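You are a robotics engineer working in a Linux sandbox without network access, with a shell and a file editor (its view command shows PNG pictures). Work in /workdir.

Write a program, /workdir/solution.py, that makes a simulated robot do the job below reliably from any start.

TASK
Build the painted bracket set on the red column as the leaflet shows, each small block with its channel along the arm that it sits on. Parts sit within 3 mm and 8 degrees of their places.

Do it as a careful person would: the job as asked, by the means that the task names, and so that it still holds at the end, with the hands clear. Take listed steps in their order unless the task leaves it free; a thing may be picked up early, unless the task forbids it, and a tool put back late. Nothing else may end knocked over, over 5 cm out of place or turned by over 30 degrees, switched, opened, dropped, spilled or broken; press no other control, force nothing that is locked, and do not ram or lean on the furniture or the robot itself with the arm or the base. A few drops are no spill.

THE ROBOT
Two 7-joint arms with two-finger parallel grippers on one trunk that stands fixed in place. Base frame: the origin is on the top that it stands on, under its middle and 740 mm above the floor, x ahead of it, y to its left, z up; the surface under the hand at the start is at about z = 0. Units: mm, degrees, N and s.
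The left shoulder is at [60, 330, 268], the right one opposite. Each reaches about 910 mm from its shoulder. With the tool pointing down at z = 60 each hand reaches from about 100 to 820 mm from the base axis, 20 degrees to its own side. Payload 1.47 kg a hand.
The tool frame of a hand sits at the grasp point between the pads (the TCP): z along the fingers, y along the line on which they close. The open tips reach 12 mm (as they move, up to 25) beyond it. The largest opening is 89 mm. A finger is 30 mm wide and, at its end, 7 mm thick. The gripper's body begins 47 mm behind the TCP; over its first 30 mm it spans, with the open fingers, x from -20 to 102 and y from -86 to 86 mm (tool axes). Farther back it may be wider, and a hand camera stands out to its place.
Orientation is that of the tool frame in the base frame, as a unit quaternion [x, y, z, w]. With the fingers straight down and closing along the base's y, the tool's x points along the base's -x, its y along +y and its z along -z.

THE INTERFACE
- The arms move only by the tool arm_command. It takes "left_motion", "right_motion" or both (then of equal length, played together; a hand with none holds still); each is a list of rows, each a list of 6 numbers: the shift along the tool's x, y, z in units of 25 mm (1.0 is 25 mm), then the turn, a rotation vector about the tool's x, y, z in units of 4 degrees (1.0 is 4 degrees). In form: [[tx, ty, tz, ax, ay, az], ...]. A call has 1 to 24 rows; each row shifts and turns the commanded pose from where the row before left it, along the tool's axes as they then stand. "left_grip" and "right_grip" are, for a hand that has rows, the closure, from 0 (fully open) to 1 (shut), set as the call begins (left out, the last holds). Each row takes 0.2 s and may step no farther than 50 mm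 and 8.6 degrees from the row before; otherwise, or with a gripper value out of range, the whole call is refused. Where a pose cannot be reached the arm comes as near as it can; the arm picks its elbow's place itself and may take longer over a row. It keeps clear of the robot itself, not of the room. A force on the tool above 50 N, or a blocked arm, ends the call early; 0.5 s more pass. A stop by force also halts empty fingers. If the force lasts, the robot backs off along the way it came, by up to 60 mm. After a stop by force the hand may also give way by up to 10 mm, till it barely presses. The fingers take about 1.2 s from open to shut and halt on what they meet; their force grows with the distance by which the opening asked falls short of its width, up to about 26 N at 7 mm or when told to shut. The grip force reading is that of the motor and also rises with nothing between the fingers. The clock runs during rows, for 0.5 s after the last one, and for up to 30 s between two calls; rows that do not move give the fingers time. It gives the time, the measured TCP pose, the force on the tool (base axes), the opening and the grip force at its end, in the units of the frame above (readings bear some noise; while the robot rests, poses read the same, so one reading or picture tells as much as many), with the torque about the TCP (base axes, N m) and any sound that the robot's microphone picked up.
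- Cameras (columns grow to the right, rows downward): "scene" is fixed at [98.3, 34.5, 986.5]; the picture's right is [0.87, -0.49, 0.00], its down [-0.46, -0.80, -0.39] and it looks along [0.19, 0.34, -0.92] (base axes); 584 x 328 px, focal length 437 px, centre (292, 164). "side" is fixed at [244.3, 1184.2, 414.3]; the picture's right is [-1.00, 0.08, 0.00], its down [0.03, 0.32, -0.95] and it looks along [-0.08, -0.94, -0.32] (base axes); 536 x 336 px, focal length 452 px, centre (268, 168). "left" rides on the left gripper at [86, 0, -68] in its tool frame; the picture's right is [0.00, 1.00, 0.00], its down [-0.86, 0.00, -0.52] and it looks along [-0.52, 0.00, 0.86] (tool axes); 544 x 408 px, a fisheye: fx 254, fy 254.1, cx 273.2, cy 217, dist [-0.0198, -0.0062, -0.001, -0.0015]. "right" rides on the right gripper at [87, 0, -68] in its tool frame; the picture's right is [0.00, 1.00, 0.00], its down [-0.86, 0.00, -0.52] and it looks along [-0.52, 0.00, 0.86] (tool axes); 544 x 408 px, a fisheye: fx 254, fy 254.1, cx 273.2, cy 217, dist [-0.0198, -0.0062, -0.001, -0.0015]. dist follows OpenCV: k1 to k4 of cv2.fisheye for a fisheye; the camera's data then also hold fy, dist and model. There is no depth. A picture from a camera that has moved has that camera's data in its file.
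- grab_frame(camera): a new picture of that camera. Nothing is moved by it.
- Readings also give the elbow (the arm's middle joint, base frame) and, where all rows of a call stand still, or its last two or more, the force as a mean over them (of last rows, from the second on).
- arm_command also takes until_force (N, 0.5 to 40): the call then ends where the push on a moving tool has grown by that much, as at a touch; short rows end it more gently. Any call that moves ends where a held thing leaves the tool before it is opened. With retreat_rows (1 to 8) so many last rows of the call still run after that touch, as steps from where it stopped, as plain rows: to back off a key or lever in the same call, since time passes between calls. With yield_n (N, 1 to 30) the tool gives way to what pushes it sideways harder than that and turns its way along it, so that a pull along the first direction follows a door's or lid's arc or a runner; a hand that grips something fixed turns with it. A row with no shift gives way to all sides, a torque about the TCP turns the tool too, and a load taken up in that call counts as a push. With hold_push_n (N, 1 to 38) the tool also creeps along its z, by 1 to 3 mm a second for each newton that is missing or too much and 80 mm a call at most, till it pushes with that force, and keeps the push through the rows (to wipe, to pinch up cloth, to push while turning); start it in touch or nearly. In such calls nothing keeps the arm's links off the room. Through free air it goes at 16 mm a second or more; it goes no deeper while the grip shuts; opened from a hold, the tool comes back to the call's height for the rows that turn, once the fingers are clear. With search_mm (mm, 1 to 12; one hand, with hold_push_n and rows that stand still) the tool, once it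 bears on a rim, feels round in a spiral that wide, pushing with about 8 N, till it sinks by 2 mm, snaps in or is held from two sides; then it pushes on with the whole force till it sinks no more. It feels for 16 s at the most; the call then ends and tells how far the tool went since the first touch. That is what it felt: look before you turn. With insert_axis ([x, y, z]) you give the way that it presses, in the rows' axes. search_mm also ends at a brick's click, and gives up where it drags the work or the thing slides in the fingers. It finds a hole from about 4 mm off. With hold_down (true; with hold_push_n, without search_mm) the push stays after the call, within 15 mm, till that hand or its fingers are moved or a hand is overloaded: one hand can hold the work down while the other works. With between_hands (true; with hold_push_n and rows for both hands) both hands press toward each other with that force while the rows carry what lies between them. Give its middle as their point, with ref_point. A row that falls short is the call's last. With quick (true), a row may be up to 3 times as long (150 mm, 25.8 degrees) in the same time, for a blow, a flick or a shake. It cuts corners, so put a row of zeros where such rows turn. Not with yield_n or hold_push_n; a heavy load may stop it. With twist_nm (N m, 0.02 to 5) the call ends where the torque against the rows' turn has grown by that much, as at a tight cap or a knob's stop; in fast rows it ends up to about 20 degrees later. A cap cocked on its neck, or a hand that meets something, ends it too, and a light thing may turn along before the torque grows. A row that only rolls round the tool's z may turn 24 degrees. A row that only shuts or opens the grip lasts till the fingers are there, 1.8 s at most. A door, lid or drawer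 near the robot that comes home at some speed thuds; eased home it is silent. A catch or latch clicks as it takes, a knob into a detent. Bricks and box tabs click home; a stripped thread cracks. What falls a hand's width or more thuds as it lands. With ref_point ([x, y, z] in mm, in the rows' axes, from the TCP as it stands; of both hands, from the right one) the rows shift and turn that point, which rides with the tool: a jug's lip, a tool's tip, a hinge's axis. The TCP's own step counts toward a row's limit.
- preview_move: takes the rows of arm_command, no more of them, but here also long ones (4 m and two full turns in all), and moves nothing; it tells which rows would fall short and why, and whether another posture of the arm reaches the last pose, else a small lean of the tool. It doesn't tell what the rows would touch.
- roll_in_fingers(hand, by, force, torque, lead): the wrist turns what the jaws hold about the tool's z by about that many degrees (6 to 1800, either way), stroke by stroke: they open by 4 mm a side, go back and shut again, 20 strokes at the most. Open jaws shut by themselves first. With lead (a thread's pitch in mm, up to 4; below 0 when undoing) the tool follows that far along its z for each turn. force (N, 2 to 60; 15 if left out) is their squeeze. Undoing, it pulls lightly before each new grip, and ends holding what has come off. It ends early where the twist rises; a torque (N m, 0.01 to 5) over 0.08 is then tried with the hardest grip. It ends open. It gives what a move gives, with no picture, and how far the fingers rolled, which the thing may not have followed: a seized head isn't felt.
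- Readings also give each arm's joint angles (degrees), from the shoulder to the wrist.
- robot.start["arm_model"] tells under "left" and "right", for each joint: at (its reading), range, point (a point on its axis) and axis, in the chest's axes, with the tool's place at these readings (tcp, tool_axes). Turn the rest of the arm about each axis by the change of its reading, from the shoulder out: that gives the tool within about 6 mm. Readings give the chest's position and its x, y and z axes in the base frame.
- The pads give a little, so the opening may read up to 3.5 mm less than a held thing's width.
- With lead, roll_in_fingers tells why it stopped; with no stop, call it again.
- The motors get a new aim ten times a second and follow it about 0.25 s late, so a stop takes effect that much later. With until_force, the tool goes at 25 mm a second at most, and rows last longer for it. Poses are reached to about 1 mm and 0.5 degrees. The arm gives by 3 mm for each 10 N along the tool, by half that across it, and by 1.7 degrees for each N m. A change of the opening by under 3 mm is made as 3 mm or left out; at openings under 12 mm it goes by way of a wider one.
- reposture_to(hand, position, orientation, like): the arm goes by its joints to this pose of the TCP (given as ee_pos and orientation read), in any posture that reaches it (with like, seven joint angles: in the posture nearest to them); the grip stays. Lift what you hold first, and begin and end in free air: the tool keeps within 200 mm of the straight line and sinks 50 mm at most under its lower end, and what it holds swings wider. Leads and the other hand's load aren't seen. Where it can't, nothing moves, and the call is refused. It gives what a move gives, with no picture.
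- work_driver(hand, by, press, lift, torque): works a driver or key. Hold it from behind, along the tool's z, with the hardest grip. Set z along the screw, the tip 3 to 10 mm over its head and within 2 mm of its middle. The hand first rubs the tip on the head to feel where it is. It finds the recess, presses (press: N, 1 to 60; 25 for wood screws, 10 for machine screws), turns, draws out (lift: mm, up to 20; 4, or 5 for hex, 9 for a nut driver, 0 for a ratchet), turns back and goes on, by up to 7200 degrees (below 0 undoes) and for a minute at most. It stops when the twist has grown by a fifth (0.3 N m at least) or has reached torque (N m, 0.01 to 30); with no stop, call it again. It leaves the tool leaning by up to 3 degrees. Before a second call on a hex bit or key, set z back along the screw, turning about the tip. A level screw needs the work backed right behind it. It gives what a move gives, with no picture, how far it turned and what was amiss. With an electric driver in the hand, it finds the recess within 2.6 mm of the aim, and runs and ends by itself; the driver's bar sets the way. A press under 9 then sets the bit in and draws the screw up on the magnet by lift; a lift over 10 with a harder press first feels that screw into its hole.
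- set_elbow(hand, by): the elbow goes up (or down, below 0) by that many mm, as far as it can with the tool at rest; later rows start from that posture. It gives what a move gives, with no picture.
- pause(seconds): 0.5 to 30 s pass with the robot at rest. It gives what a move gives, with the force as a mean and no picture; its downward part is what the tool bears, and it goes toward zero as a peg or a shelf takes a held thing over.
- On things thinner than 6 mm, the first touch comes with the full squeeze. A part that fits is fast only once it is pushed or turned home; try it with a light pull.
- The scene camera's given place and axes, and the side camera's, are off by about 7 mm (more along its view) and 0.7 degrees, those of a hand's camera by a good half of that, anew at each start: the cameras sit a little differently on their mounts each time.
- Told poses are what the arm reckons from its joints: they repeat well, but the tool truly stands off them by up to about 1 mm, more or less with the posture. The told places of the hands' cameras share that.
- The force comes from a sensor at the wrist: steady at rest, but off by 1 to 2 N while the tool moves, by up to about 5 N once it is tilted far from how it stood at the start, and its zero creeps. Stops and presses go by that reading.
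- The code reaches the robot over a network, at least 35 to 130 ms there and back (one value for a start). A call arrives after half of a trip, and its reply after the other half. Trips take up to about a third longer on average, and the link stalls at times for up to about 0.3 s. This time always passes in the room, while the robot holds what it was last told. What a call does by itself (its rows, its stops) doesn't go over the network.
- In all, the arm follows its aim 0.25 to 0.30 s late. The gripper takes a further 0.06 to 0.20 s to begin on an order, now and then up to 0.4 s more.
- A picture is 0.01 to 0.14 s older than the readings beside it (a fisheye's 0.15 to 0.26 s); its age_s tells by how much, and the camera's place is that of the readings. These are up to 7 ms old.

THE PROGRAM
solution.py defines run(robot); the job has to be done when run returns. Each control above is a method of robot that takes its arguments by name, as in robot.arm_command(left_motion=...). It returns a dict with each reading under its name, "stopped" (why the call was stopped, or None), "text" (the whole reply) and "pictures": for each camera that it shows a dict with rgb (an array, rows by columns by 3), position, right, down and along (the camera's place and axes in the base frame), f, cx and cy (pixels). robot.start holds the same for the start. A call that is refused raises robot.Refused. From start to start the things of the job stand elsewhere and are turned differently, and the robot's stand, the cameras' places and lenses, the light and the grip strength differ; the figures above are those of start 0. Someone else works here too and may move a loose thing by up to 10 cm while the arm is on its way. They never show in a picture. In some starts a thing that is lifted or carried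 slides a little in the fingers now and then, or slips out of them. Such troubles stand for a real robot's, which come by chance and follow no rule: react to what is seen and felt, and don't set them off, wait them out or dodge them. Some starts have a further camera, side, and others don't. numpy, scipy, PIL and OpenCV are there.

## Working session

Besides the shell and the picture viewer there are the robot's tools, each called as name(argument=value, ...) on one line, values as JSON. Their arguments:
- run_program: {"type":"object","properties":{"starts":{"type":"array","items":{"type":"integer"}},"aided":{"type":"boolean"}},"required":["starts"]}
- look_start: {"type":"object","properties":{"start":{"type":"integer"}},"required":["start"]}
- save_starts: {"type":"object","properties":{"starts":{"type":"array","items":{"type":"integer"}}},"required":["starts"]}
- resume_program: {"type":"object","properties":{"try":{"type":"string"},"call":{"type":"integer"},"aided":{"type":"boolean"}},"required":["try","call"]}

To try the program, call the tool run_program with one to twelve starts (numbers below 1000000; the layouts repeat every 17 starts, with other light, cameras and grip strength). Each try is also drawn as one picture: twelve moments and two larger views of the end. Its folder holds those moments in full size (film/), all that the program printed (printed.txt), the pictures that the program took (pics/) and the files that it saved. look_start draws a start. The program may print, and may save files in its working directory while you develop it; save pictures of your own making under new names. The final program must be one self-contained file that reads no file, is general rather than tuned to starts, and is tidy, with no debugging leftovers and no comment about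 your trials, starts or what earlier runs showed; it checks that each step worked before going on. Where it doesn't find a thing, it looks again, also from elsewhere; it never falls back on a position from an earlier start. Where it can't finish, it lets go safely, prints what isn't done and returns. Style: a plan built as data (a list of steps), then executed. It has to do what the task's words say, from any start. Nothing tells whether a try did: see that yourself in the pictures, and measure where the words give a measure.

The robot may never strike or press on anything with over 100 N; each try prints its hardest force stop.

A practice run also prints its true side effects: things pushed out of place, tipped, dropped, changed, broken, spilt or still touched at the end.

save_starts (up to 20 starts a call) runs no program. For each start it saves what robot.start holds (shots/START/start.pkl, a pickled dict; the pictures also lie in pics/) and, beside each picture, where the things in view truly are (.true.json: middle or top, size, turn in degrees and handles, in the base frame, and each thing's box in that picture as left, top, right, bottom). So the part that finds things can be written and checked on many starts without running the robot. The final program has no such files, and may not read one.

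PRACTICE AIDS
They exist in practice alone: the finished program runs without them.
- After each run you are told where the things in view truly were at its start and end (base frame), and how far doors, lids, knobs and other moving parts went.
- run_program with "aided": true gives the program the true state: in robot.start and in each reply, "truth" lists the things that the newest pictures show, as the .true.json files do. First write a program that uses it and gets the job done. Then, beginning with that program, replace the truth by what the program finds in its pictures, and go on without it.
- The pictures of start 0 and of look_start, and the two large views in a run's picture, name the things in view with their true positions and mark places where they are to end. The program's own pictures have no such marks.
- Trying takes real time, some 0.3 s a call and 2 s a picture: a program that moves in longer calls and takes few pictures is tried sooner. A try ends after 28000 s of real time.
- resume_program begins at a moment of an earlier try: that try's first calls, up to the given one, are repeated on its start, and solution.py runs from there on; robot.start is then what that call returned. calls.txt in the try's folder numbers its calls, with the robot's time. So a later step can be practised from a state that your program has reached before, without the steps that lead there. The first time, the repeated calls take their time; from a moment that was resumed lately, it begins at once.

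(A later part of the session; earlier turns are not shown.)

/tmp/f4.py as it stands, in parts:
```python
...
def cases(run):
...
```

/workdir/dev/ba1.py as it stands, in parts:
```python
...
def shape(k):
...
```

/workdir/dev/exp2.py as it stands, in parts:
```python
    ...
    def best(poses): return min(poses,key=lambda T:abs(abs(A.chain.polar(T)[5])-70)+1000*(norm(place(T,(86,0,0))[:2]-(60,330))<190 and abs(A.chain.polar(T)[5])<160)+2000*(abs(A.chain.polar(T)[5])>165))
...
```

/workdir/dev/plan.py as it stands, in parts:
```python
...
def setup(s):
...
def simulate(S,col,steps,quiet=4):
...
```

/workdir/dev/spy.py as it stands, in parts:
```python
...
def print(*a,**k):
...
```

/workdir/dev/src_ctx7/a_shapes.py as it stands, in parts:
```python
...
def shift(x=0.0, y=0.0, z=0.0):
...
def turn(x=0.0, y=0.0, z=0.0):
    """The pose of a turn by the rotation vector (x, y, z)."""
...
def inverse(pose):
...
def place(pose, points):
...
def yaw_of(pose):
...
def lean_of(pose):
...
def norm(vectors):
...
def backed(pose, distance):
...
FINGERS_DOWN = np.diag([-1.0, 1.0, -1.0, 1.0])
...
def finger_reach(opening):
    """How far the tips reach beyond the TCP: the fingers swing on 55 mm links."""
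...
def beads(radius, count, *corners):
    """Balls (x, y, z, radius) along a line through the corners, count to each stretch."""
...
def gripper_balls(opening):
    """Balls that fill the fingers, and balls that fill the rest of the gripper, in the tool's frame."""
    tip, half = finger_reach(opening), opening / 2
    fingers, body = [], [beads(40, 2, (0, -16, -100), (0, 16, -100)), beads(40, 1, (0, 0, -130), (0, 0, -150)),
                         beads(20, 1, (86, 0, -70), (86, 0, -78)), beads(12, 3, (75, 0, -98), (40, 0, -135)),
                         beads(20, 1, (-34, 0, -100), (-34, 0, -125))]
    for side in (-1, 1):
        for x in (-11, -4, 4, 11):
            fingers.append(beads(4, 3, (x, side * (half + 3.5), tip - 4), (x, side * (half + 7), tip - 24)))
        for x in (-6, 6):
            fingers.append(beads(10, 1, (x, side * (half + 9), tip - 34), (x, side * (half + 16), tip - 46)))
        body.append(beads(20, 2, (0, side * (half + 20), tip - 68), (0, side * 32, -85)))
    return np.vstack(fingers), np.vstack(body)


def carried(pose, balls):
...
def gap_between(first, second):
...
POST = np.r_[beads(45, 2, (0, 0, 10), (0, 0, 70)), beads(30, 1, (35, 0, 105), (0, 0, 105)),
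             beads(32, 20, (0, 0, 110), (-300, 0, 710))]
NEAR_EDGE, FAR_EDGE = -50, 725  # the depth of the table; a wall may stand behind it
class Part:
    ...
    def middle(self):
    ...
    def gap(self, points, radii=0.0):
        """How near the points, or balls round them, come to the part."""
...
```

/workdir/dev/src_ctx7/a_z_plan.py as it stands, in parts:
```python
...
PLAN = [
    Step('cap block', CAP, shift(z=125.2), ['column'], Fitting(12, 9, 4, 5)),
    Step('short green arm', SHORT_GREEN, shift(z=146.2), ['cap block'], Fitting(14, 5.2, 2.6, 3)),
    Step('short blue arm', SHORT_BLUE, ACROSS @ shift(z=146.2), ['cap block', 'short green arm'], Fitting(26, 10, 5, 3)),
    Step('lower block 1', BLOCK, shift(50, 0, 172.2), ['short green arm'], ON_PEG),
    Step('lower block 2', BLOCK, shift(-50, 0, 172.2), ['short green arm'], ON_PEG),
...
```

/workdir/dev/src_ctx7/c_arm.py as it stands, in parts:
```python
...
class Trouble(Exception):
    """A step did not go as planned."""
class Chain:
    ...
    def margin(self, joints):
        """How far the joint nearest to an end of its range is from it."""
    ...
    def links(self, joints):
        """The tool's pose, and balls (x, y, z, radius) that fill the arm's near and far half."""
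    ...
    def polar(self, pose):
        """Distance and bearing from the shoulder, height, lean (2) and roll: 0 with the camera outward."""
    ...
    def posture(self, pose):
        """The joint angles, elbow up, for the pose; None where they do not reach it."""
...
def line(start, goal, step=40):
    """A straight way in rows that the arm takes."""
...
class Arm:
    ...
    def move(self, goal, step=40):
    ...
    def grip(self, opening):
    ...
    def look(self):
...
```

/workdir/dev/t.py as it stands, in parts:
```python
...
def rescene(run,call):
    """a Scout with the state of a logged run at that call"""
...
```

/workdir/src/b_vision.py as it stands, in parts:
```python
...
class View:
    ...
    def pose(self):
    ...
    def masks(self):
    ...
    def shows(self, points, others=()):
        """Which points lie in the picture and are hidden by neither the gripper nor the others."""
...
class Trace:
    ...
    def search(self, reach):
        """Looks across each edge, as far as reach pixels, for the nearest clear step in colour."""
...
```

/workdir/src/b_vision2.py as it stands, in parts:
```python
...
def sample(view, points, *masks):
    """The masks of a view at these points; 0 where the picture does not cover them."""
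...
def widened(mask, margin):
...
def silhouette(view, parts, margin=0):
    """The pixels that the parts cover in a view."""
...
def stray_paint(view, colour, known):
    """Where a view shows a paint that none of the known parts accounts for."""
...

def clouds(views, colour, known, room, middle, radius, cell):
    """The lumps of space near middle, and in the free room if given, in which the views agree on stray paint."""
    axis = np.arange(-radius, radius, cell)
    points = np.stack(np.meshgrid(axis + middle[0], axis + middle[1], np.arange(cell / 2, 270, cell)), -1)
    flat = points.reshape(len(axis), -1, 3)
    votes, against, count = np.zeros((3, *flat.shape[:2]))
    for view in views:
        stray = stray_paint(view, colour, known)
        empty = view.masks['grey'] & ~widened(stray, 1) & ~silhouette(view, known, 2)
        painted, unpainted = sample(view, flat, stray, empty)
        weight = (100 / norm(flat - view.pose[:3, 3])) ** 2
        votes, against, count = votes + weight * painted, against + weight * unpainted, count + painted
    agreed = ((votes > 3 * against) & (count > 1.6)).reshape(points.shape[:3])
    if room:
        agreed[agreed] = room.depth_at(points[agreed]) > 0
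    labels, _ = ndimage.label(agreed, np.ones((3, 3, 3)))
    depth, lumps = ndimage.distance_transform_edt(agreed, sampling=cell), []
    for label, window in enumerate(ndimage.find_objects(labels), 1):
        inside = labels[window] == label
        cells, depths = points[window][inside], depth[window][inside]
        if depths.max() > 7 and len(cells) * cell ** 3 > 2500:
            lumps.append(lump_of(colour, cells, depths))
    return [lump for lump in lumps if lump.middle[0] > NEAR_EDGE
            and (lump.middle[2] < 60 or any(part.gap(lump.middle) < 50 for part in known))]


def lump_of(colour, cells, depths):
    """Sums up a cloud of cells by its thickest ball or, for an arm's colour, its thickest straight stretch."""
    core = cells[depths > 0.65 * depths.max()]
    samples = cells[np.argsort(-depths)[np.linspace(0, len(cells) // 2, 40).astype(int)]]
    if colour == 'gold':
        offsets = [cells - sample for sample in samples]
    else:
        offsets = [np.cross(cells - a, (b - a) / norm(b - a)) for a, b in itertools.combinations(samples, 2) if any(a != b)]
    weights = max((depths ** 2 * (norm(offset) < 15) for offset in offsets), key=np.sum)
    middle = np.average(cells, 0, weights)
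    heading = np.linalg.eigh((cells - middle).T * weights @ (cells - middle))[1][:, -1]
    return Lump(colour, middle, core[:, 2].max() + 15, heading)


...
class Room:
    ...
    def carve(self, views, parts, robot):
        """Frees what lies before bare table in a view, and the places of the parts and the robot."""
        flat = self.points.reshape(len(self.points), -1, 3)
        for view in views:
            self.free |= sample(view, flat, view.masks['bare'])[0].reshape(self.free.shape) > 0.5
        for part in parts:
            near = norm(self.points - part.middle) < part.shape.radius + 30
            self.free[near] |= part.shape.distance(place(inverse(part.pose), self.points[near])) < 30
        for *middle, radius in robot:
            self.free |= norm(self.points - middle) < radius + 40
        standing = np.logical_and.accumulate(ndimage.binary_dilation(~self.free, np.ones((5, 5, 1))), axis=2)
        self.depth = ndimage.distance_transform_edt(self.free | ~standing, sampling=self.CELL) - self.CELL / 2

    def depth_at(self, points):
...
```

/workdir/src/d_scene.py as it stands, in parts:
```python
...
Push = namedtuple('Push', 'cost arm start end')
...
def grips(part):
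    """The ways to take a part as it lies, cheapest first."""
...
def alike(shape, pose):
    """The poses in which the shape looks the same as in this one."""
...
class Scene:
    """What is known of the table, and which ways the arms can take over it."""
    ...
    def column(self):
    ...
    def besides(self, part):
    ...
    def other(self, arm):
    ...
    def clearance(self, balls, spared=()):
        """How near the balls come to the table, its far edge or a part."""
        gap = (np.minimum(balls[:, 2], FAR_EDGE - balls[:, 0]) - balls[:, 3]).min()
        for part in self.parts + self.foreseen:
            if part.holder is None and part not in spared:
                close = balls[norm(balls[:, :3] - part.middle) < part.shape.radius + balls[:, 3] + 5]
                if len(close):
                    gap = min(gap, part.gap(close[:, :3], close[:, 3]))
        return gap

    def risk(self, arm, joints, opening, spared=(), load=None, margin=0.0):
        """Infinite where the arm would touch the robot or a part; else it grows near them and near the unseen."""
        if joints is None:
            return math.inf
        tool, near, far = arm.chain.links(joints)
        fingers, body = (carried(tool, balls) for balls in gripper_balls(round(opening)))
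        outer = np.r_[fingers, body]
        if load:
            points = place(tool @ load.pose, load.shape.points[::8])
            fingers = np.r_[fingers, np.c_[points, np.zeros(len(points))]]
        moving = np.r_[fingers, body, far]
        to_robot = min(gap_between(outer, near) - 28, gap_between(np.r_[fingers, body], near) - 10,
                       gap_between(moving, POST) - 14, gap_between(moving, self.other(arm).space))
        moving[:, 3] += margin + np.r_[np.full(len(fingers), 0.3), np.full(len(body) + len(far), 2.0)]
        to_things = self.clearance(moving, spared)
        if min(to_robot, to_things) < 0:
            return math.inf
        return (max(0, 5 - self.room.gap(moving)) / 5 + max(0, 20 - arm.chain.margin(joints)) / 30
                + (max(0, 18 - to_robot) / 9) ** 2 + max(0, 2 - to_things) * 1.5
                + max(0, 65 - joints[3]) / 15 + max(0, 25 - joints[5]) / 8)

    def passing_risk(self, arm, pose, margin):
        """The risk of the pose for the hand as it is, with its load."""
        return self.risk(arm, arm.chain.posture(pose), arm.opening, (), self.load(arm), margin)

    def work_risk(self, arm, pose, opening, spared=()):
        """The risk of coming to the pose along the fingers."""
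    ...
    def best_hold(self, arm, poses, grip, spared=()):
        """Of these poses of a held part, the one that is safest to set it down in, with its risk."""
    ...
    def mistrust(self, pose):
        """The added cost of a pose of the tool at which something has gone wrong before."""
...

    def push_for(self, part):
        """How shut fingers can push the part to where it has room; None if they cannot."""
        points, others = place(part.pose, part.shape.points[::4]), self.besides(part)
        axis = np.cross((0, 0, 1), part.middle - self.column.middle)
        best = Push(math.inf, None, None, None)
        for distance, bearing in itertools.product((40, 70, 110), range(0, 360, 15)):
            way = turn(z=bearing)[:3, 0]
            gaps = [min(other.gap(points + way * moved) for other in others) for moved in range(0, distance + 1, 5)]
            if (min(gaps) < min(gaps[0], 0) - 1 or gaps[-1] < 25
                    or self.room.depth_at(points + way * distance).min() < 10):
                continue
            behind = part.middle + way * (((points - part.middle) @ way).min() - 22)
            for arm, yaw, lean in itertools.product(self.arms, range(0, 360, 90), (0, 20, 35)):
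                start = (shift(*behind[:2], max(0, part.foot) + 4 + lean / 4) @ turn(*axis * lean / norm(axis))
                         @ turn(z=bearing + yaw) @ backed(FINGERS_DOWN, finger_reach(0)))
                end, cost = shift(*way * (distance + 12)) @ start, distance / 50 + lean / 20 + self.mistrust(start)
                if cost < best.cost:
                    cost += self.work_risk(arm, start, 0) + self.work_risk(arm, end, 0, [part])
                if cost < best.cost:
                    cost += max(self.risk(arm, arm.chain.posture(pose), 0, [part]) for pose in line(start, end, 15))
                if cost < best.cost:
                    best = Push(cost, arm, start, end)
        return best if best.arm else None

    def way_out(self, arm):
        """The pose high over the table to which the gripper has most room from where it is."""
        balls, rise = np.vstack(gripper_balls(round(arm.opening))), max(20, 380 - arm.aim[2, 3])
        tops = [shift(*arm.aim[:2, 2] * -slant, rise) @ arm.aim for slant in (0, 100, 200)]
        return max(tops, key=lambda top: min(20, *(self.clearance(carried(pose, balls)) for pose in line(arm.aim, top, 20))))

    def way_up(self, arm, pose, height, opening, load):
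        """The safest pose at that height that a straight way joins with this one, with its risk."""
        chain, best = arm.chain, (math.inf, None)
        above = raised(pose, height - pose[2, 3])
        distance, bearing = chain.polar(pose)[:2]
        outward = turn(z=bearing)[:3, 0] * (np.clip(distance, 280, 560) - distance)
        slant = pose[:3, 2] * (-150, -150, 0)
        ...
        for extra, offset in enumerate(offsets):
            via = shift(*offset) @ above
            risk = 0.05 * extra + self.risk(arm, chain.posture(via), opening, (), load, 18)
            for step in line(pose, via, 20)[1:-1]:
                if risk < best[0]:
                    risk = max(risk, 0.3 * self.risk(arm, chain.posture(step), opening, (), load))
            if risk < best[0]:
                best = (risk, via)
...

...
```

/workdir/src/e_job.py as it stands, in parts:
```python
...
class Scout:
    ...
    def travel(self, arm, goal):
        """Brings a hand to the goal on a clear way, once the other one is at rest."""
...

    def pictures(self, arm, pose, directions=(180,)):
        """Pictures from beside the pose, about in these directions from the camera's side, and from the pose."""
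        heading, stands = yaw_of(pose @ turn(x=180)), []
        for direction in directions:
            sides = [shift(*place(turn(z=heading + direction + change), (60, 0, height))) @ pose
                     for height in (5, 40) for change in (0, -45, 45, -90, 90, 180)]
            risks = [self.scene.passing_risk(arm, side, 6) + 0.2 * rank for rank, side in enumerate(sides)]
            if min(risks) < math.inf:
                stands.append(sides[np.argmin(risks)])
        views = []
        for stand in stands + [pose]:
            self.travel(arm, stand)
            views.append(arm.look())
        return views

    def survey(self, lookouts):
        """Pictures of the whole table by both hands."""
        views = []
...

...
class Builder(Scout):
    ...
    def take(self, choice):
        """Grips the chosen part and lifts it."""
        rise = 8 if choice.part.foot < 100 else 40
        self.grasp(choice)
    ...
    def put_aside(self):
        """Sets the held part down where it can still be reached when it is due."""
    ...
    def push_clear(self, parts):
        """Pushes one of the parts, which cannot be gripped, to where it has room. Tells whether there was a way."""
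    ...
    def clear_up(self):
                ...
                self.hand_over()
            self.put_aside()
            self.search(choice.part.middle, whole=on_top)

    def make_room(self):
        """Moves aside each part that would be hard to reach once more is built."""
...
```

```bash
cd /workdir
python3 - <<'EOF'
p='src/a_shapes.py'; s=open(p).read()
s=s.replace("""        for x in (-6, 6):
            fingers.append(beads(10, 1, (x, side * (half + 9), tip - 34), (x, side * (half + 16), tip - 46)))
        body.append(beads(20, 2, (0, side * (half + 20), tip - 68), (0, side * 32, -85)))
""","""        for x in (-6, 6):
            fingers.append(beads(10, 1, (x, side * (half + 9), tip - 34), (x, side * (half + 16), tip - 46)))
            body.append(beads(19, 2, (x, side * (half + 23), tip - 68), (x, side * 32, -85)))
""")
open(p,'w').write(s)

p='src/d_scene.py'; s=open(p).read()
s=s.replace("part.shape.radius + balls[:, 3] + 5]","part.shape.radius + balls[:, 3] + 10]")
old=s[s.index("        moving[:, 3] += margin"):s.index("    def passing_risk")]
s=s.replace(old,'''        moving[:, 3] += margin + np.r_[np.full(len(fingers), 0.3), np.full(len(body) + len(far), 4.0)]
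        to_fingers, to_body = (self.clearance(balls, spared) for balls in np.split(moving, [len(fingers)]))
        if min(to_robot, to_fingers, to_body) < 0:
            return math.inf
        return (max(0, 2 - to_fingers) * 1.5 + (max(0, 10 - to_body) / 5) ** 2 + (max(0, 18 - to_robot) / 9) ** 2
                + max(0, 3 - self.room.gap(moving)) / 5
                + max(0, 20 - arm.chain.margin(joints)) / 30 + max(0, 65 - joints[3]) / 15 + max(0, 25 - joints[5]) / 8)

''')
s=s.replace("""            for step in line(pose, via, 20)[1:-1]:
                if risk < best[0]:
                    risk = max(risk, 0.3 * self.risk(arm, chain.posture(step), opening, (), load))
""","""            for count, step in enumerate(line(pose, via, 15)[1:-1]):
                if risk < best[0]:
                    joints = chain.posture(step)
                    passing = self.risk(arm, joints, opening, (), load, min(6, 2 * count))
                    if passing == math.inf:
                        passing = 8 + self.risk(arm, joints, opening, (), load)
                    risk = max(risk, 0.3 * passing)
""")
open(p,'w').write(s)

p='src/e_job.py'; s=open(p).read()
old=s[s.index("    def pictures(self"):s.index("    def survey(self")]
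s=s.replace(old,'''    def pictures(self, arm, pose, directions=(180,)):
        """Pictures from the pose and from beside it, about in these directions from the camera's side."""
        self.travel(arm, pose)
        heading, views = yaw_of(pose @ turn(x=180)), []
        for direction in directions:
            sides = [shift(*place(turn(z=heading + direction + change), (60, 0, height))) @ pose
                     for height in (5, 40) for change in (0, -45, 45, -90, 90, 180)]
            risks = [0.2 * rank + max(self.scene.passing_risk(arm, via, 2 * count)
                                      for count, via in enumerate(line(pose, side, 16)))
                     for rank, side in enumerate(sides)]
            if min(risks) < math.inf:
                arm.move(sides[np.argmin(risks)], 25)
                views.append(arm.look())
                arm.move(pose, 25)
        return views + [arm.look()]

''')
open(p,'w').write(s)
EOF
(OMP_NUM_THREADS=1 python3 dev/plan.py 0 > /tmp/pl0.txt 2>&1 & OMP_NUM_THREADS=1 python3 dev/plan.py 1 > /tmp/pl1.txt 2>&1; wait); cat /tmp/pl0.txt /tmp/pl1.txt | cut -c1-220
```

```text
0 8 ASIDE(small b l4.6 None [310. 570.])
2 10 long grrm:l5.6
4 7 
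6 6 
8 7 
10 8 ASIDE(small b l2.7 None [310. 219.]) lower b 2:r4.1
12 7 ASIDE(small b r0.2 10 [ 435. -139.]) upper b 1:r5.7
14 7 long grrm:l7.9
16 8 lower b 4:l5.9 upper b 2:l5.6
1 10 short grm:l6.4 lower b 3:l8.3 lower b 4:l8.2 upper b 1:l4.7 upper b 2:l6.0
3 8 
5 8 long grrm:l5.6
7 8 ASIDE(small b l11.0 None [170. 670.]) lower b 4:l4.4 upper b 2:l5.6
9 8 ASIDE(small b l0.0 6 [410. 125.])
11 9 lower b 2:l8.3 lower b 4:l4.5 upper b 2:l4.5
13 8 upper b 3:l4.3
15 9 ASIDE(small b l6.7 None [107. 595.])
```

```bash
cd /workdir && cat > /tmp/p6.py <<'EOF'
exec(open('/workdir/dev/plan.py').read().split("if __name__")[0])
_choose=Scene.choose
def terms(S,arm,pose,op,spared):
    j=arm.chain.posture(pose); tool,near,far=arm.chain.links(j); f,b=(carried(tool,x) for x in gripper_balls(round(op)))
    return 'own %.0f post %.0f other %.0f fing %.1f body %.1f far %.0f q %s'%(gap_between(np.r_[f,b],near)-28,gap_between(np.r_[f,b,far],POST)-14,gap_between(np.r_[f,b,far],S.other(arm).space),S.clearance(f,spared),S.clearance(b,spared),S.clearance(far,spared),np.round(j))
def choose(S,cands,goal,limit=math.inf):
    c=_choose(S,cands,goal,limit)
    if c and c.cost>4.5 and not S.foreseen:
        g=c.part.pose@c.grip.hold; print('  ',c.part.shape.name,round(c.cost,1),'grip',round(c.grip.cost,1),'work',round(S.work_risk(c.arm,g,c.grip.opening,[c.part]),1),'goal',round(S.best_hold(c.arm,alike(c.part.shape,goal),c.grip,[c.part])[0],1),'up',round(S.way_up(c.arm,backed(g,45),300,c.grip.opening,None)[0],1),c.arm.chain.polar(g).round(),terms(S,c.arm,g,c.grip.opening,[c.part]))
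    return c
Scene.choose=choose
for s in (1,7,11,15):
    S,arms,col=setup(s); print(s); simulate(S,col,PLAN)
EOF
OMP_NUM_THREADS=1 python3 /tmp/p6.py
```

```text
Traceback (most recent call last):
  File "/tmp/p6.py", line 1, in <module>
    exec(open('/workdir/dev/plan.py').read().split("if __name__")[0])
    ~~~~^^^^^^^^^^^^^^^^^^^^^^^^^^^^^^^^^^^^^^^^^^^^^^^^^^^^^^^^^^^^^
  File "<string>", line 1
    exec(open('/workdir/dev/lay.py').read().split("
                                                  ^
SyntaxError: unterminated string literal (detected at line 1)
```

```bash
cd /workdir && sed -i '1s/.*/exec(open("\/workdir\/dev\/plan.py").read().rsplit("if __name__",1)[0])/' /tmp/p6.py && OMP_NUM_THREADS=1 python3 /tmp/p6.py
```

```text
1
   short green arm 6.4 grip 3.0 work 0.4 goal 0 up 0.0 [175.  34.  45.   0.  20.  42.] own 61 post 259 other 350 fing 13.6 body 26.4 far 41 q [-45. -23.   0. 173.  14.  48.  20.]
   small block 8.3 grip 0.0 work 0.3 goal 0 up 0.0 [327. -13.  28.   0.  -0.  46.] own 190 post 321 other 385 fing 3.6 body 54.4 far 136 q [ 13.  -1.   0. 158.  -0.  22.  46.]
   small block 8.2 grip 0.0 work 0.2 goal 0 up 0.0 [343. -23.  28.   0.  -0.  19.] own 217 post 294 other 359 fing 5.0 body 54.0 far 135 q [ 23.   2.   0. 155.  -0.  23.  19.]
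   small block 4.7 grip 2.0 work 0.4 goal 0 up 0.2 [157.  65.  32.   0.  20.   0.] own 59 post 265 other 348 fing 6.5 body 48.1 far 130 q [-65. -20.   0. 174.   0.  47.   0.]
   small block 6.0 grip 2.5 work 0.9 goal 0 up 0.1 [123. -41.  32.   0.  25.  28.] own 13 post 172 other 373 fing 6.6 body 39.2 far 126 q [ 30. -24.   0. 177.   9.  52.  10.]
7
   small block 11.0 grip 2.5 work 5.9 goal 0 up 0.1 [118.  27.  32.   0.  25.  28.] own 8 post 247 other 348 fing 6.6 body 4.0 far 126 q [-38. -26.   0. 178.   9.  52.  10.]
   small block 5.6 grip 2.5 work 0.5 goal 0 up 0.1 [119. -28.  32.   0.  25.  -4.] own 20 post 192 other 372 fing 6.6 body 39.3 far 126 q [ 30. -24.   0. 177.  -1.  52.  -1.]
11
   small block 8.3 grip 3.0 work 2.3 goal 0 up 0.1 [120.  67.  32.   0.  30.  30.] own 7 post 257 other 352 fing 6.6 body 10.7 far 120 q [-80. -19.   0. 174.  10.  54.   9.]
   small block 4.5 grip 2.0 work 0.5 goal 0 up 0.1 [150. -72.  32.   0.  20. -20.] own 43 post 45 other 257 fing 6.5 body 48.1 far 130 q [ 78. -23.   0. 176.  -7.  47.  -9.]
15
   small block 6.7 grip 3.0 work 0.5 goal 0.1 up 0.1 [154.   9.  32.   0. -30. 105.] own 17 post 268 other 384 fing 4.5 body 14.5 far 120 q [ 18. -21.   0. 176. -29.  49. 156.]
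```

```bash
cd /workdir && python3 - <<'EOF'
p='src/d_scene.py'; s=open(p).read()
s=s.replace("np.full(len(body) + len(far), 4.0)]","np.full(len(body) + len(far), 2.0)]").replace("(max(0, 10 - to_body) / 5) ** 2","(max(0, 12 - to_body) / 6) ** 2").replace("max(0, 3 - self.room.gap(moving)) / 5","max(0, 5 - self.room.gap(moving)) / 5").replace("balls[:, 3] + 10]","balls[:, 3] + 12]")
open(p,'w').write(s)
EOF
OMP_NUM_THREADS=1 python3 /tmp/p6.py | cut -c1-150; cat > /tmp/p7.py <<'EOF'
exec(open('/workdir/dev/t.py').read())
B,S,V,C,N=rescene('027_start103',395)
p=[p for p in S.loose if not p.standing][0]; print(p.pose, S.column.middle)
A=B.arms[0]; out=[]
for g in grips(p):
    pose=p.pose@g.hold; j=A.chain.posture(pose)
    if j is None: continue
    tool,near,far=A.chain.links(j); f,b=(carried(tool,x) for x in gripper_balls(round(g.opening)))
    out.append((gap_between(np.r_[f,b],near)-28,S.clearance(f,[p]),S.clearance(b,[p]),g.cost,S.work_risk(A,pose,g.opening,[p]),A.chain.polar(pose).round()))
print(len(grips(p)),len(out))
for o in sorted(out,key=lambda o:-o[0])[:12]: print(np.round(o[:5],1),o[5])
EOF
OMP_NUM_THREADS=1 python3 /tmp/p7.py
```

```text
1
   short green arm 6.4 grip 3.0 work 0.4 goal 0 up 0.0 [175.  34.  45.   0.  20.  42.] own 61 post 259 other 350 fing 13.6 body 26.4 far 41 q [-45. -2
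   small block 7.8 grip 2.0 work 3.7 goal 0 up 0.1 [157.  65.  32.   0.  20.   0.] own 59 post 265 other 348 fing 6.5 body 3.1 far 130 q [-65. -20.   
   small block 6.0 grip 2.5 work 0.9 goal 0 up 0.1 [123. -41.  32.   0.  25.  28.] own 13 post 172 other 373 fing 6.6 body 39.2 far 126 q [ 30. -24.  
7
   small block 9.8 grip 2.5 work 4.7 goal 0 up 0.1 [118.  27.  32.   0.  25.  28.] own 8 post 247 other 348 fing 6.6 body 4.0 far 126 q [-38. -26.   0
   small block 5.6 grip 2.5 work 0.5 goal 0 up 0.1 [119. -28.  32.   0.  25.  -4.] own 20 post 192 other 372 fing 6.6 body 39.3 far 126 q [ 30. -24.  
11
   small block 8.2 grip 3.0 work 2.2 goal 0 up 0.1 [120.  67.  32.   0.  30.  30.] own 7 post 257 other 352 fing 6.6 body 10.7 far 75 q [-80. -19.   0
   small block 4.5 grip 2.0 work 0.5 goal 0 up 0.1 [150. -72.  32.   0.  20. -20.] own 43 post 45 other 257 fing 6.5 body 48.1 far 130 q [ 78. -23.   
15
   small block 6.7 grip 3.0 work 0.5 goal 0.1 up 0.1 [154.   9.  32.   0. -30. 105.] own 17 post 268 other 384 fing 4.5 body 14.5 far 120 q [ 18. -21.
[[ -0.97  -0.01  -0.23 122.14]
 [ -0.23   0.02   0.97 399.32]
 [ -0.     1.    -0.02   9.7 ]
 [  0.     0.     0.     1.  ]] [323.92 485.65  68.45]
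64 8
[19.2  3.2 -5.4 11.6  inf] [133.  43.  30.  -1. -35. 149.]
[19.2  2.5 -5.4 13.3  inf] [133.  43.  30.  -1. -35. 149.]
[16.5 -0.9 32.5 10.4  inf] [131.  44.  26.  -1. -35. 149.]
[16.5 -1.7 32.5 12.1  inf] [131.  44.  26.  -1. -35. 149.]
[-18.3   2.3  42.3  13.3   inf] [ 93.  59.  30.  -1. -35. 134.]
[-18.8  -1.8  38.2  12.1   inf] [ 91.  60.  26.  -1. -35. 133.]
[-21.4   3.1  43.   11.6   inf] [ 93.  59.  30.  -1. -35. 134.]
[-22.1  -1.   38.9  10.4   inf] [ 91.  60.  26.  -1. -35. 133.]
```

```bash
cd /workdir && python3 - <<'EOF'
p='src/d_scene.py'; s=open(p).read()
s=s.replace("(max(0, 12 - to_body) / 6) ** 2","(max(0, 12 - to_body) / 5) ** 2")
open(p,'w').write(s)
p='src/e_job.py'; s=open(p).read()
s=s.replace("""                self.put_aside()
            self.weighed.add(part)
""","""                self.put_aside()
            if choice or later:
                self.weighed.add(part)
""")
open(p,'w').write(s)
p='src/b_vision2.py'; s=open(p).read()
old=s[s.index("def clouds("):s.index("def lump_of(")]
s=s.replace(old,'''def carved(views, colour, known, points, hidden):
    """Which points the views agree on as stray paint. With hidden, only a view that shows a point counts for it."""
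    votes, against, count = np.zeros((3, *points.shape[:-1]))
    for view in views:
        stray = stray_paint(view, colour, known)
        if hidden:
            empty, seen = ~widened(view.masks[colour], 1), view.shows(points[0], known)
        else:
            empty, seen = view.masks['grey'] & ~widened(stray, 1) & ~silhouette(view, known, 2), 1
        painted, unpainted = (seen * share for share in sample(view, points, stray, empty))
        weight = (100 / norm(points - view.pose[:3, 3])) ** 2
        votes, against, count = votes + weight * painted, against + weight * unpainted, count + painted
    return (votes > (RATIO if hidden else 3) * against) & (count > 1.6)


RATIO = float(__import__('os').environ.get('RATIO', 2))  #D


def clouds(views, colour, known, room, middle, radius, cell):
    """The lumps of space near middle, and in the free room if given, in which the views agree on stray paint."""
    axis = np.arange(-radius, radius, cell)
    points = np.stack(np.meshgrid(axis + middle[0], axis + middle[1], np.arange(cell / 2, 270, cell)), -1)
    agreed = carved(views, colour, known, points.reshape(len(axis), -1, 3), False).reshape(points.shape[:3])
    if room:
        agreed[agreed] = room.depth_at(points[agreed]) > 0
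    if agreed.any():
        batches = np.array_split(points[agreed], 1 + agreed.sum() // 30000)
        agreed[agreed] = np.hstack([carved(views, colour, known, batch[None], True)[0] for batch in batches])
    labels, _ = ndimage.label(agreed, np.ones((3, 3, 3)))
    depth, lumps = ndimage.distance_transform_edt(agreed, sampling=cell), []
    for label, window in enumerate(ndimage.find_objects(labels), 1):
        inside = labels[window] == label
        cells, depths = points[window][inside], depth[window][inside]
        borne = cells[:, 2].min() < 25 or any(part.gap(cells) < 20 for part in known)
        if borne and depths.max() > 7 and len(cells) * cell ** 3 > 2500:
            lumps.append(lump_of(colour, cells, depths))
    return [lump for lump in lumps if lump.middle[0] > NEAR_EDGE]


''')
open(p,'w').write(s)
EOF
cat > dev/cmp.py <<'EOF'
import sys,re
def rd(f): return {l.split()[0]:l.strip().split(' ',1)[1] for l in open(f) if l.strip()}
a,b=rd(sys.argv[1]),rd(sys.argv[2])
def nums(s): return [float(x) for x in re.findall(r'(?:early|fine|err) (\d+)',s)]+[s.count('NOLUMP')*100]
na=nb=0
for k in sorted(b):
    if k not in a: print(k,b[k]); continue
    x,y=nums(a[k]),nums(b[k]); na+=sum(map(int,re.findall(r'/(\d+)',a[k]))); nb+=sum(map(int,re.findall(r'/(\d+)',b[k])))
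    if len(x)!=len(y) or max(abs(p-q) for p,q in zip(x,y))>7 or max(y)>30: print(k,'\n   old',a[k].replace('small block','blk')[:230],'\n   new',b[k].replace('small block','blk')[:230])
print('lumps',na,nb)
EOF
(OMP_NUM_THREADS=1 python3 dev/evfind.py 0 2 > /tmp/f0.txt 2>&1 & OMP_NUM_THREADS=1 python3 dev/evfind.py 1 2 > /tmp/f1.txt 2>&1; wait); sort /tmp/f0.txt /tmp/f1.txt > /tmp/new.txt; python3 dev/cmp.py /tmp/base.txt /tmp/new.txt
```

```text
025/82_561 
   old long green  z9 t90 early 999/0 fine 8 2s 
   new long green  z9 t90 early 999/0 fine 6 2s
026/103_1210 
   old blk z183 t0 early 3/2 fine 5 | blk z183 t0 early 99/2 fine 5 5s 
   new blk z183 t0 early 10/2 fine 5 | blk z183 t0 early 93/2 fine 9 6s
026/103_814 
   old blk z183 t0 early 25/5 fine 26 | blk z184 t7 early 54/5 fine 53 | long green  z205 t7 early 6/2 fine 15 14s 
   new blk z183 t0 early 318/2 NOLUMP | blk z184 t7 early 413/2 NOLUMP | long green  z205 t7 early 16/1 fine 19 15s
026/106_1223 
   old blk z11 t0 early 27/1 fine 3 7s 
   new blk z11 t0 early 999/0 fine 7 7s
026/107_645 
   old blk z183 t0 early 450/3 NOLUMP | blk z183 t0 early 441/3 NOLUMP | long green  z198 t63 early 53/3 fine 62 14s 
   new blk z183 t0 early 413/2 NOLUMP | blk z183 t0 early 320/2 NOLUMP | long green  z198 t63 early 10/2 fine 7 14s
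026/107_984 
   old blk z183 t0 early 2/1 fine 3 | blk z183 t0 early 100/1 fine 3 | long green  z9 t90 early 249/3 fine 12 | long green  z348 t40 early 199/3 NOLUMP 13s 
   new blk z183 t0 early 6/1 fine 4 | blk z183 t0 early 97/1 fine 7 | long green  z9 t90 early 421/1 fine 14 | long green  z348 t40 early 582/1 NOLUMP 15s
027/111_837 
   old long blue a z228 t8 early 76/1 fine 90 4s 
   new long blue a z228 t8 early 2/1 fine 3 9s
027/112_1165 
   old blk z11 t0 early 2/5 fine 2 | blk z11 t0 early 10/5 fine 5 | blk z15 t90 early 5/5 fine 4 | cap block z37 t180 early 19/5 fine 12 | short green z17 t180 early 44/2 fine 44 | short blue  z17 t180 early 46/2 fine 45 13s 
   new blk z11 t0 early 3/6 fine 2 | blk z11 t0 early 8/6 fine 3 | blk z15 t90 early 5/6 fine 1 | cap block z37 t180 early 25/6 fine 12 | short green z17 t180 early 47/2 fine 46 | short blue  z17 t180 early 47/2 fine 49 25s
027/112_1485 
   old cap block z18 t180 early 8/2 fine 1 3s 
   new cap block z18 t180 early 8/3 fine 9 5s
027/112_1583 
   old short green z17 t180 early 5/1 fine 6 | short blue  z17 t180 early 2/1 fine 34 8s 
   new short green z17 t180 early 4/1 fine 3 | short blue  z17 t180 early 37/2 fine 36 16s
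027/112_1727 
   old cap block z28 t90 early 14/1 fine 5 2s 
   new cap block z28 t90 early 14/1 fine 14 4s
027/112_2056 
   old short green z29 t165 early 55/2 fine 56 | short green z139 t131 early 118/2 fine 107 | short blue  z16 t162 early 158/1 NOLUMP | short blue  z140 t131 early 214/1 NOLUMP 7s 
   new short green z29 t165 early 999/0 fine 50 | short green z139 t131 early 999/0 fine 103 | short blue  z16 t162 early 999/0 NOLUMP | short blue  z140 t131 early 999/0 NOLUMP 14s
027/112_2183 
   old short green z17 t180 early 232/2 fine 40 | short green z140 t131 early 194/2 NOLUMP 4s 
   new short green z17 t180 early 243/1 fine 40 | short green z140 t131 early 215/1 NOLUMP 7s
027/112_807 
   old blk z183 t0 early 29/2 fine 34 4s 
   new blk z183 t0 early 7/2 fine 7 8s
027/114_1189 
   old long blue a z90 t62 early 83/1 fine 87 15s 
   new long blue a z90 t62 early 1/1 fine 7 30s
lumps 208 208
```

```bash
cd /workdir && (FIT=1 OMP_NUM_THREADS=1 python3 dev/evfind.py 0 2 > /tmp/f0.txt 2>&1 & FIT=1 OMP_NUM_THREADS=1 python3 dev/evfind.py 1 2 > /tmp/f1.txt 2>&1; wait); sort /tmp/f0.txt /tmp/f1.txt > /tmp/newfit.txt; echo done
```

```text
Still running in the background as job /tmp/bash_jobs.1000/48f514f0d6c9 (pid 8523).
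```

```bash
cd /workdir; ls /tmp/bash_jobs.1000/48f514f0d6c9; cat /tmp/bash_jobs.1000/48f514f0d6c9/rc 2>/dev/null; wc -l /tmp/f0.txt /tmp/f1.txt; pgrep -af evfind
```

```text
pid
stderr
stdout
waiter
  32 /tmp/f0.txt
  42 /tmp/f1.txt
  74 total
```

```bash
cd /workdir && python3 - <<'EOF'
import re
n=ok=0
for l in open('/tmp/newfit.txt'):
    k,rest=l.strip().split(' ',1)
    for e in rest.split('|'):
        m=re.search(r'fit ([-\d.]+) err (-?\d+)',e)
        if m:
            n+=1; good=float(m[1])>0.6 and 0<=int(m[2])<=3; ok+=good
            if not good or float(m[1])<0.7: print(k,e.strip())
print(n,ok)
EOF
```

```text
026/107_645 long green  z198 t63 early 10/2 fine 7 fit 0.65 err 1 42s
027/107_582 small block z15 t90 early 21/1 fine 6 fit 0.63 err 2 44s
027/112_1165 short green z17 t180 early 47/2 fine 46 fit 0.30 err 6
027/112_1165 short blue  z17 t180 early 47/2 fine 49 fit 0.35 err 4 303s
027/112_2056 short green z29 t165 early 999/0 fine 50 fit 0.66 err 1
027/112_2056 short green z139 t131 early 999/0 fine 103 fit 0.66 err 116
98 95
```

```bash
cd /workdir && grep -h "===== rescue" runs/02[4-7]*/notes.txt | sed -E 's/.*rescue (.*) (left|right) ([0-9.]+) .*/\3/' | sort -n | tr '\n' ' '; cat > /tmp/p8.py <<'EOF'
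exec(open('/workdir/dev/t.py').read())
import time
for run,call in (('027_start107',636),):
    B,S,V,C,N=rescene(run,call)
    for p in S.loose:
        if not p.standing:
            t=time.time(); c=S.choose([p],None); print(p.shape.name,p.middle,lean_of(p.pose),p.foot, c and c.cost, S.room.depth_at(p.middle[None]))
            u=S.push_for(p); print(time.time()-t, u and (u.cost,u.arm.name,u.arm.chain.polar(u.start),u.start[:3,3],u.end[:3,3]))
    np.set_printoptions(precision=0)
    xs=np.arange(240,420,20); print('     ',xs)
    for y in range(-120,-260,-15): print(y,S.room.depth_at(np.c_[xs,[y]*len(xs),[15]*len(xs)]),S.room.depth_at(np.c_[xs,[y]*len(xs),[80]*len(xs)]))
EOF
OMP_NUM_THREADS=1 python3 /tmp/p8.py
```

```text
6.00 6.00 6.00 6.00 6.00 6.30 6.70 7.30 7.90 8.10 9.70 10.30 10.50 11.10 13.60 15.00 15.00 15.00 15.00 15.00 15.20 15.50 16.00 16.30 16.40 16.40 17.50 18.30 18.60 18.60 18.70 19.00 19.30 19.60 19.70 19.80 19.90 20.00 20.80 20.90 20.90 21.10 21.10 21.30 21.60 21.70 21.80 22.00 22.40 23.00 23.00 23.00 23.40 23.50 23.60 24.00 24.00 24.00 24.40 24.60 24.80 25.40 25.70 26.60 32.80 small block [ 307.92 -182.03   15.65] 89.8593523736972 0.691446198016461 17.677849162425986 [2.97]
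4.632091522216797 (np.float64(26.993597871519977), 'left', array([573.26, -68.14,  28.95,   0.  ,  -0.  ,  98.14]), array([ 273.44, -201.94,   28.95]), array([ 379.1 , -140.94,   28.95]))
      [240 260 280 300 320 340 360 380 400]
-120 [65. 61. 58. 61. 59. 56. 56. 62. 73.] [68. 59. 56. 55. 55. 55. 58. 65. 76.]
-135 [50. 48. 44. 48. 45. 41. 41. 49. 62.] [54. 45. 41. 40. 40. 40. 44. 53. 65.]
-150 [35. 35. 31. 35. 32. 27. 27. 37. 53.] [41. 32. 27. 25. 25. 25. 31. 42. 57.]
-165 [20. 20. 19. 20. 20. 13. 13. 29. 47.] [29. 22. 13. 10. 10. 10. 20. 34. 51.]
-180 [ 5.  5.  5.  5.  5.  5.  5. 23. 40.] [19. 17.  5. -5. -5. -5. 15. 31. 46.]
-195 [-5. -5. -5. -5. -5. -5.  0. 16. 36.] [15.  7.  5. -5. -5. -5.  7. 26. 42.]
-210 [-5. -5. -5. -5. -5. -5. -5. 15. 35.] [ 9. -5.  5. -5. -5. -5.  5. 23. 40.]
-225 [-5. -5. -5. -5. -5. -5. -5. 15. 35.] [ 5. -5.  5. -5. -5. -5.  5. 23. 40.]
-240 [-5. -5. -5. -5. -5. -5. -5. 15. 35.] [ 5. -5.  5. -5. -5. -5.  5. 17. 36.]
-255 [-5. -5. -5. -5. -5. -5. -5. 15. 35.] [ 5. -5. -5. -5. -5. -5. -5. 15. 35.]
```

```bash
cd /workdir && python3 - <<'EOF'
p='src/b_vision2.py'; s=open(p).read()
old=s[s.index("def carved("):s.index("def lump_of(")]
s=s.replace(old,'''def painted_space(views, colour, known, points):
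    """Which points the views agree on as stray paint, where only a grey background speaks against it."""
    tallies = []
    for view in views:
        stray = stray_paint(view, colour, known)
        empty = view.masks['grey'] & ~widened(stray, 1) & ~silhouette(view, known, 2)
        tallies.append(sample(view, points, stray, empty))
    return carry_vote(views, points, tallies, 3)


def painted_in_sight(views, colour, known, points):
    """Which points are stray paint in the views in which no known part hides them."""
    tallies = [view.shows(points, known) * np.array(sample(view, points[None], stray_paint(view, colour, known),
                                                           ~widened(view.masks[colour], 1)))[:, 0] for view in views]
    return carry_vote(views, points, tallies, 2)


''')
s=s.replace(s[s.index("def painted_space("):s.index("def lump_of(")],'''def voted(views, points, ballot, majority):
    """Which points the views, near ones above all, vote for. ballot gives a view's votes for and against."""
    votes, against, count = np.zeros((3, *points.shape[:-1]))
    for view in views:
        painted, unpainted = ballot(view, points)
        weight = (100 / norm(points - view.pose[:3, 3])) ** 2
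        votes, against, count = votes + weight * painted, against + weight * unpainted, count + painted
    return (votes > majority * against) & (count > 1.6)


def clouds(views, colour, known, room, middle, radius, cell):
    """The lumps of space near middle, and in the free room if given, in which the views agree on stray paint."""
    stray = {view: stray_paint(view, colour, known) for view in views}

    def by_background(view, points):
        empty = view.masks['grey'] & ~widened(stray[view], 1) & ~silhouette(view, known, 2)
        return sample(view, points, stray[view], empty)

    def in_plain_sight(view, points):
        return view.shows(points[0], known) * sample(view, points, stray[view], ~widened(view.masks[colour], 1))

    axis = np.arange(-radius, radius, cell)
    points = np.stack(np.meshgrid(axis + middle[0], axis + middle[1], np.arange(cell / 2, 270, cell)), -1)
    agreed = voted(views, points.reshape(len(axis), -1, 3), by_background, 3).reshape(points.shape[:3])
    if room:
        agreed[agreed] = room.depth_at(points[agreed]) > 0
    if agreed.any():
        batches = np.array_split(points[agreed], 1 + agreed.sum() // 30000)
        agreed[agreed] = np.hstack([voted(views, batch[None], in_plain_sight, 2)[0] for batch in batches])
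    labels, _ = ndimage.label(agreed, np.ones((3, 3, 3)))
    depth, lumps = ndimage.distance_transform_edt(agreed, sampling=cell), []
    for label, window in enumerate(ndimage.find_objects(labels), 1):
        inside = labels[window] == label
        cells, depths = points[window][inside], depth[window][inside]
        if (depths.max() > 7 and len(cells) * cell ** 3 > 2500
                and (cells[:, 2].min() < 25 or any(part.gap(cells) < 20 for part in known))):
            lumps.append(lump_of(colour, cells, depths))
    return [lump for lump in lumps if lump.middle[0] > NEAR_EDGE]


''')
s=s.replace("""        self.depth = ndimage.distance_transform_edt(self.free | ~standing, sampling=self.CELL) - self.CELL / 2
""","""        blocked = standing & ~self.free
        outside = ndimage.distance_transform_edt(~blocked)
        inside = ndimage.distance_transform_edt(blocked & (self.points[..., 2] < self.HIGH[2]))
        self.depth = (outside - inside.clip(1, 3) + 0.5) * self.CELL
""")
open(p,'w').write(s)

p='src/d_scene.py'; s=open(p).read()
old=s[s.index("        to_fingers, to_body ="):s.index("    def passing_risk")]
s=s.replace(old,'''        halves = np.split(moving, [len(fingers)])
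        to_fingers, to_body = (self.clearance(balls, spared) for balls in halves)
        if min(to_robot, to_fingers, to_body) < 0:
            return math.inf
        nearness = max(0, 2 - to_fingers) * 1.5 + (max(0, 12 - to_body) / 5) ** 2 + (max(0, 18 - to_robot) / 9) ** 2
        unseen = sum(max(0, 5 - self.room.gap(balls)) / 5 for balls in halves)
        strain = max(0, 20 - arm.chain.margin(joints)) / 30 + max(0, 65 - joints[3]) / 15 + max(0, 25 - joints[5]) / 8
        return nearness + unseen + strain

''')
old=s[s.index("    def push_for"):s.index("    def way_out")]
s=s.replace(old,'''    def push_ways(self, part):
        """The shifts over the table that bring the part, past all else, to where it has room."""
        points = place(part.pose, part.shape.points[::4])
        for bearing in range(0, 360, 15):
            way, gaps = turn(z=bearing)[:3, 0], []
            for distance in range(0, 125, 5):
                moved = points + way * distance
                gaps.append(min(self.room.depth_at(moved).min(), *(other.gap(moved) for other in self.besides(part))))
                if gaps[-1] < min(gaps[0], 0) - 1:
                    break
                if gaps[-1] > 25 and distance >= 40:
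                    yield bearing, distance
                    break

    def push_for(self, part):
        """How shut fingers can push the part to where it has room; None if they cannot."""
        best = Push(math.inf, None, None, None)
        leans = [(0, 0), *itertools.product((20, 35), range(0, 360, 90))]
        for bearing, distance in self.push_ways(part):
            frame = shift(*part.middle[:2]) @ turn(z=bearing)
            back = place(inverse(frame) @ part.pose, part.shape.corners)[:, 0].min() - 22
            for arm, yaw, (lean, side) in itertools.product(self.arms, range(0, 360, 90), leans):
                tip = shift(back, 0, max(0, part.foot) + 4 + lean / 4) @ turn(*turn(z=side)[:3, 0] * lean) @ turn(z=yaw)
                start, end = (frame @ shift(along) @ tip @ backed(FINGERS_DOWN, finger_reach(0))
                              for along in (0, distance + 12))
                cost = distance / 50 + lean / 20 + self.mistrust(start)
                if cost < best.cost:
                    cost += self.work_risk(arm, start, 0)
                if cost < best.cost:
                    cost += max(self.work_risk(arm, end, 0, [part]),
                                *(self.risk(arm, arm.chain.posture(pose), 0, [part]) for pose in line(start, end, 15)))
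                if cost < best.cost:
                    best = Push(cost, arm, start, end)
        return best if best.arm else None

''')
s=s.replace('"""The shifts over the table that bring the part, past all else, to where it has room."""','"""The bearings and distances that bring the part over the table, past all else, to where it has room."""')
open(p,'w').write(s)

p='src/e_job.py'; s=open(p).read()
s=s.replace('''        """Grips the chosen part and lifts it."""
''','''        """Grips the chosen part and lifts it. One that has often resisted the fingers is pushed clear instead."""
        failures = sum(norm(pose[:3, 3] - choice.part.middle) < 70 for pose in self.scene.failures)
        if failures >= 3 and self.push_clear([choice.part]):
            raise Trouble(f'the {choice.part.shape.name} could not be gripped where it lay')
''')
open(p,'w').write(s)
EOF
cat > /tmp/p8.py <<'EOF'
exec(open('/workdir/dev/t.py').read())
import time
for run,call in (('027_start107',636),('026_start108',1200),('027_start103',395)):
    B,S,V,C,N=rescene(run,call)
    for p in S.loose:
        if not p.standing:
            t=time.time(); c=S.choose([p],None); print(p.shape.name,p.middle,lean_of(p.pose),p.foot, c and (c.cost,c.arm.chain.polar(p.pose@c.grip.hold)), list(S.push_ways(p)))
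            u=S.push_for(p); print(time.time()-t, u and (u.cost,u.arm.name,u.arm.chain.polar(u.start),place(u.start,[0,0,24]),place(u.end,[0,0,24]),u.start[:3,1:3].T))
EOF
OMP_NUM_THREADS=1 python3 /tmp/p8.py; OMP_NUM_THREADS=1 python3 dev/evfind.py 0 1 '111_837|114_1189|68_399'
```

```text
small block [ 307.92 -182.03   15.65] 89.8593523736972 0.691446198016461 (np.float64(24.93788652400735), array([556.08, -65.93,  33.15,   0.01, -44.86,  54.2 ])) [(15, 90), (30, 85), (45, 115)]
4.9714884757995605 (np.float64(12.015435500686348), 'right', array([256.87,  36.12,  33.31,   0.  ,  35.  ,  68.88]), array([ 271.05, -191.76,   13.65]), array([ 369.57, -165.36,   13.65]), array([[ 0.97,  0.26,  0.  ],
       [ 0.15, -0.55, -0.82]]))
small block [313.48  16.62  15.09] 64.4537822993136 0.4564073076641879 None [(0, 40), (15, 40), (30, 40), (45, 40), (60, 40), (75, 55), (90, 110), (285, 85), (300, 85), (315, 50), (330, 40), (345, 40)]
3.4385602474212646 (np.float64(6.859359265155616), 'right', array([463.51,  56.27,  33.08,   0.  ,  35.  , -41.27]), array([304.17,  51.93,  13.42]), array([329.27, -41.77,  13.42]), array([[ 0.26, -0.97,  0.  ],
       [-0.55, -0.15, -0.82]]))
short blue arm [118.44 415.14   9.32] 91.34177780788016 -0.16949927699143608 None [(0, 40), (15, 40), (30, 40), (45, 40), (60, 40), (75, 40), (90, 40), (105, 40), (120, 40), (135, 40), (150, 40), (165, 40), (180, 40), (195, 40), (210, 40), (225, 40), (240, 40), (255, 40), (270, 40), (285, 40), (300, 40), (315, 40), (330, 40), (345, 40)]
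9.268060207366943 (np.float64(2.5336751124015553), 'left', array([192.29,  50.66,  31.8 , -20.  ,  -0.  ,  84.34]), array([176.2 , 472.9 ,   9.24]), array([139.43, 436.13,   9.24]), array([[ 0.66,  0.66, -0.34],
       [-0.24, -0.24, -0.94]]))
024/68_399 small block z11 t0 early 3/5 fine 4 7s
027/111_837 long blue a z228 t8 early 2/1 fine 3 8s
027/114_1189 long blue a z90 t62 early 1/1 fine 7 25s
```

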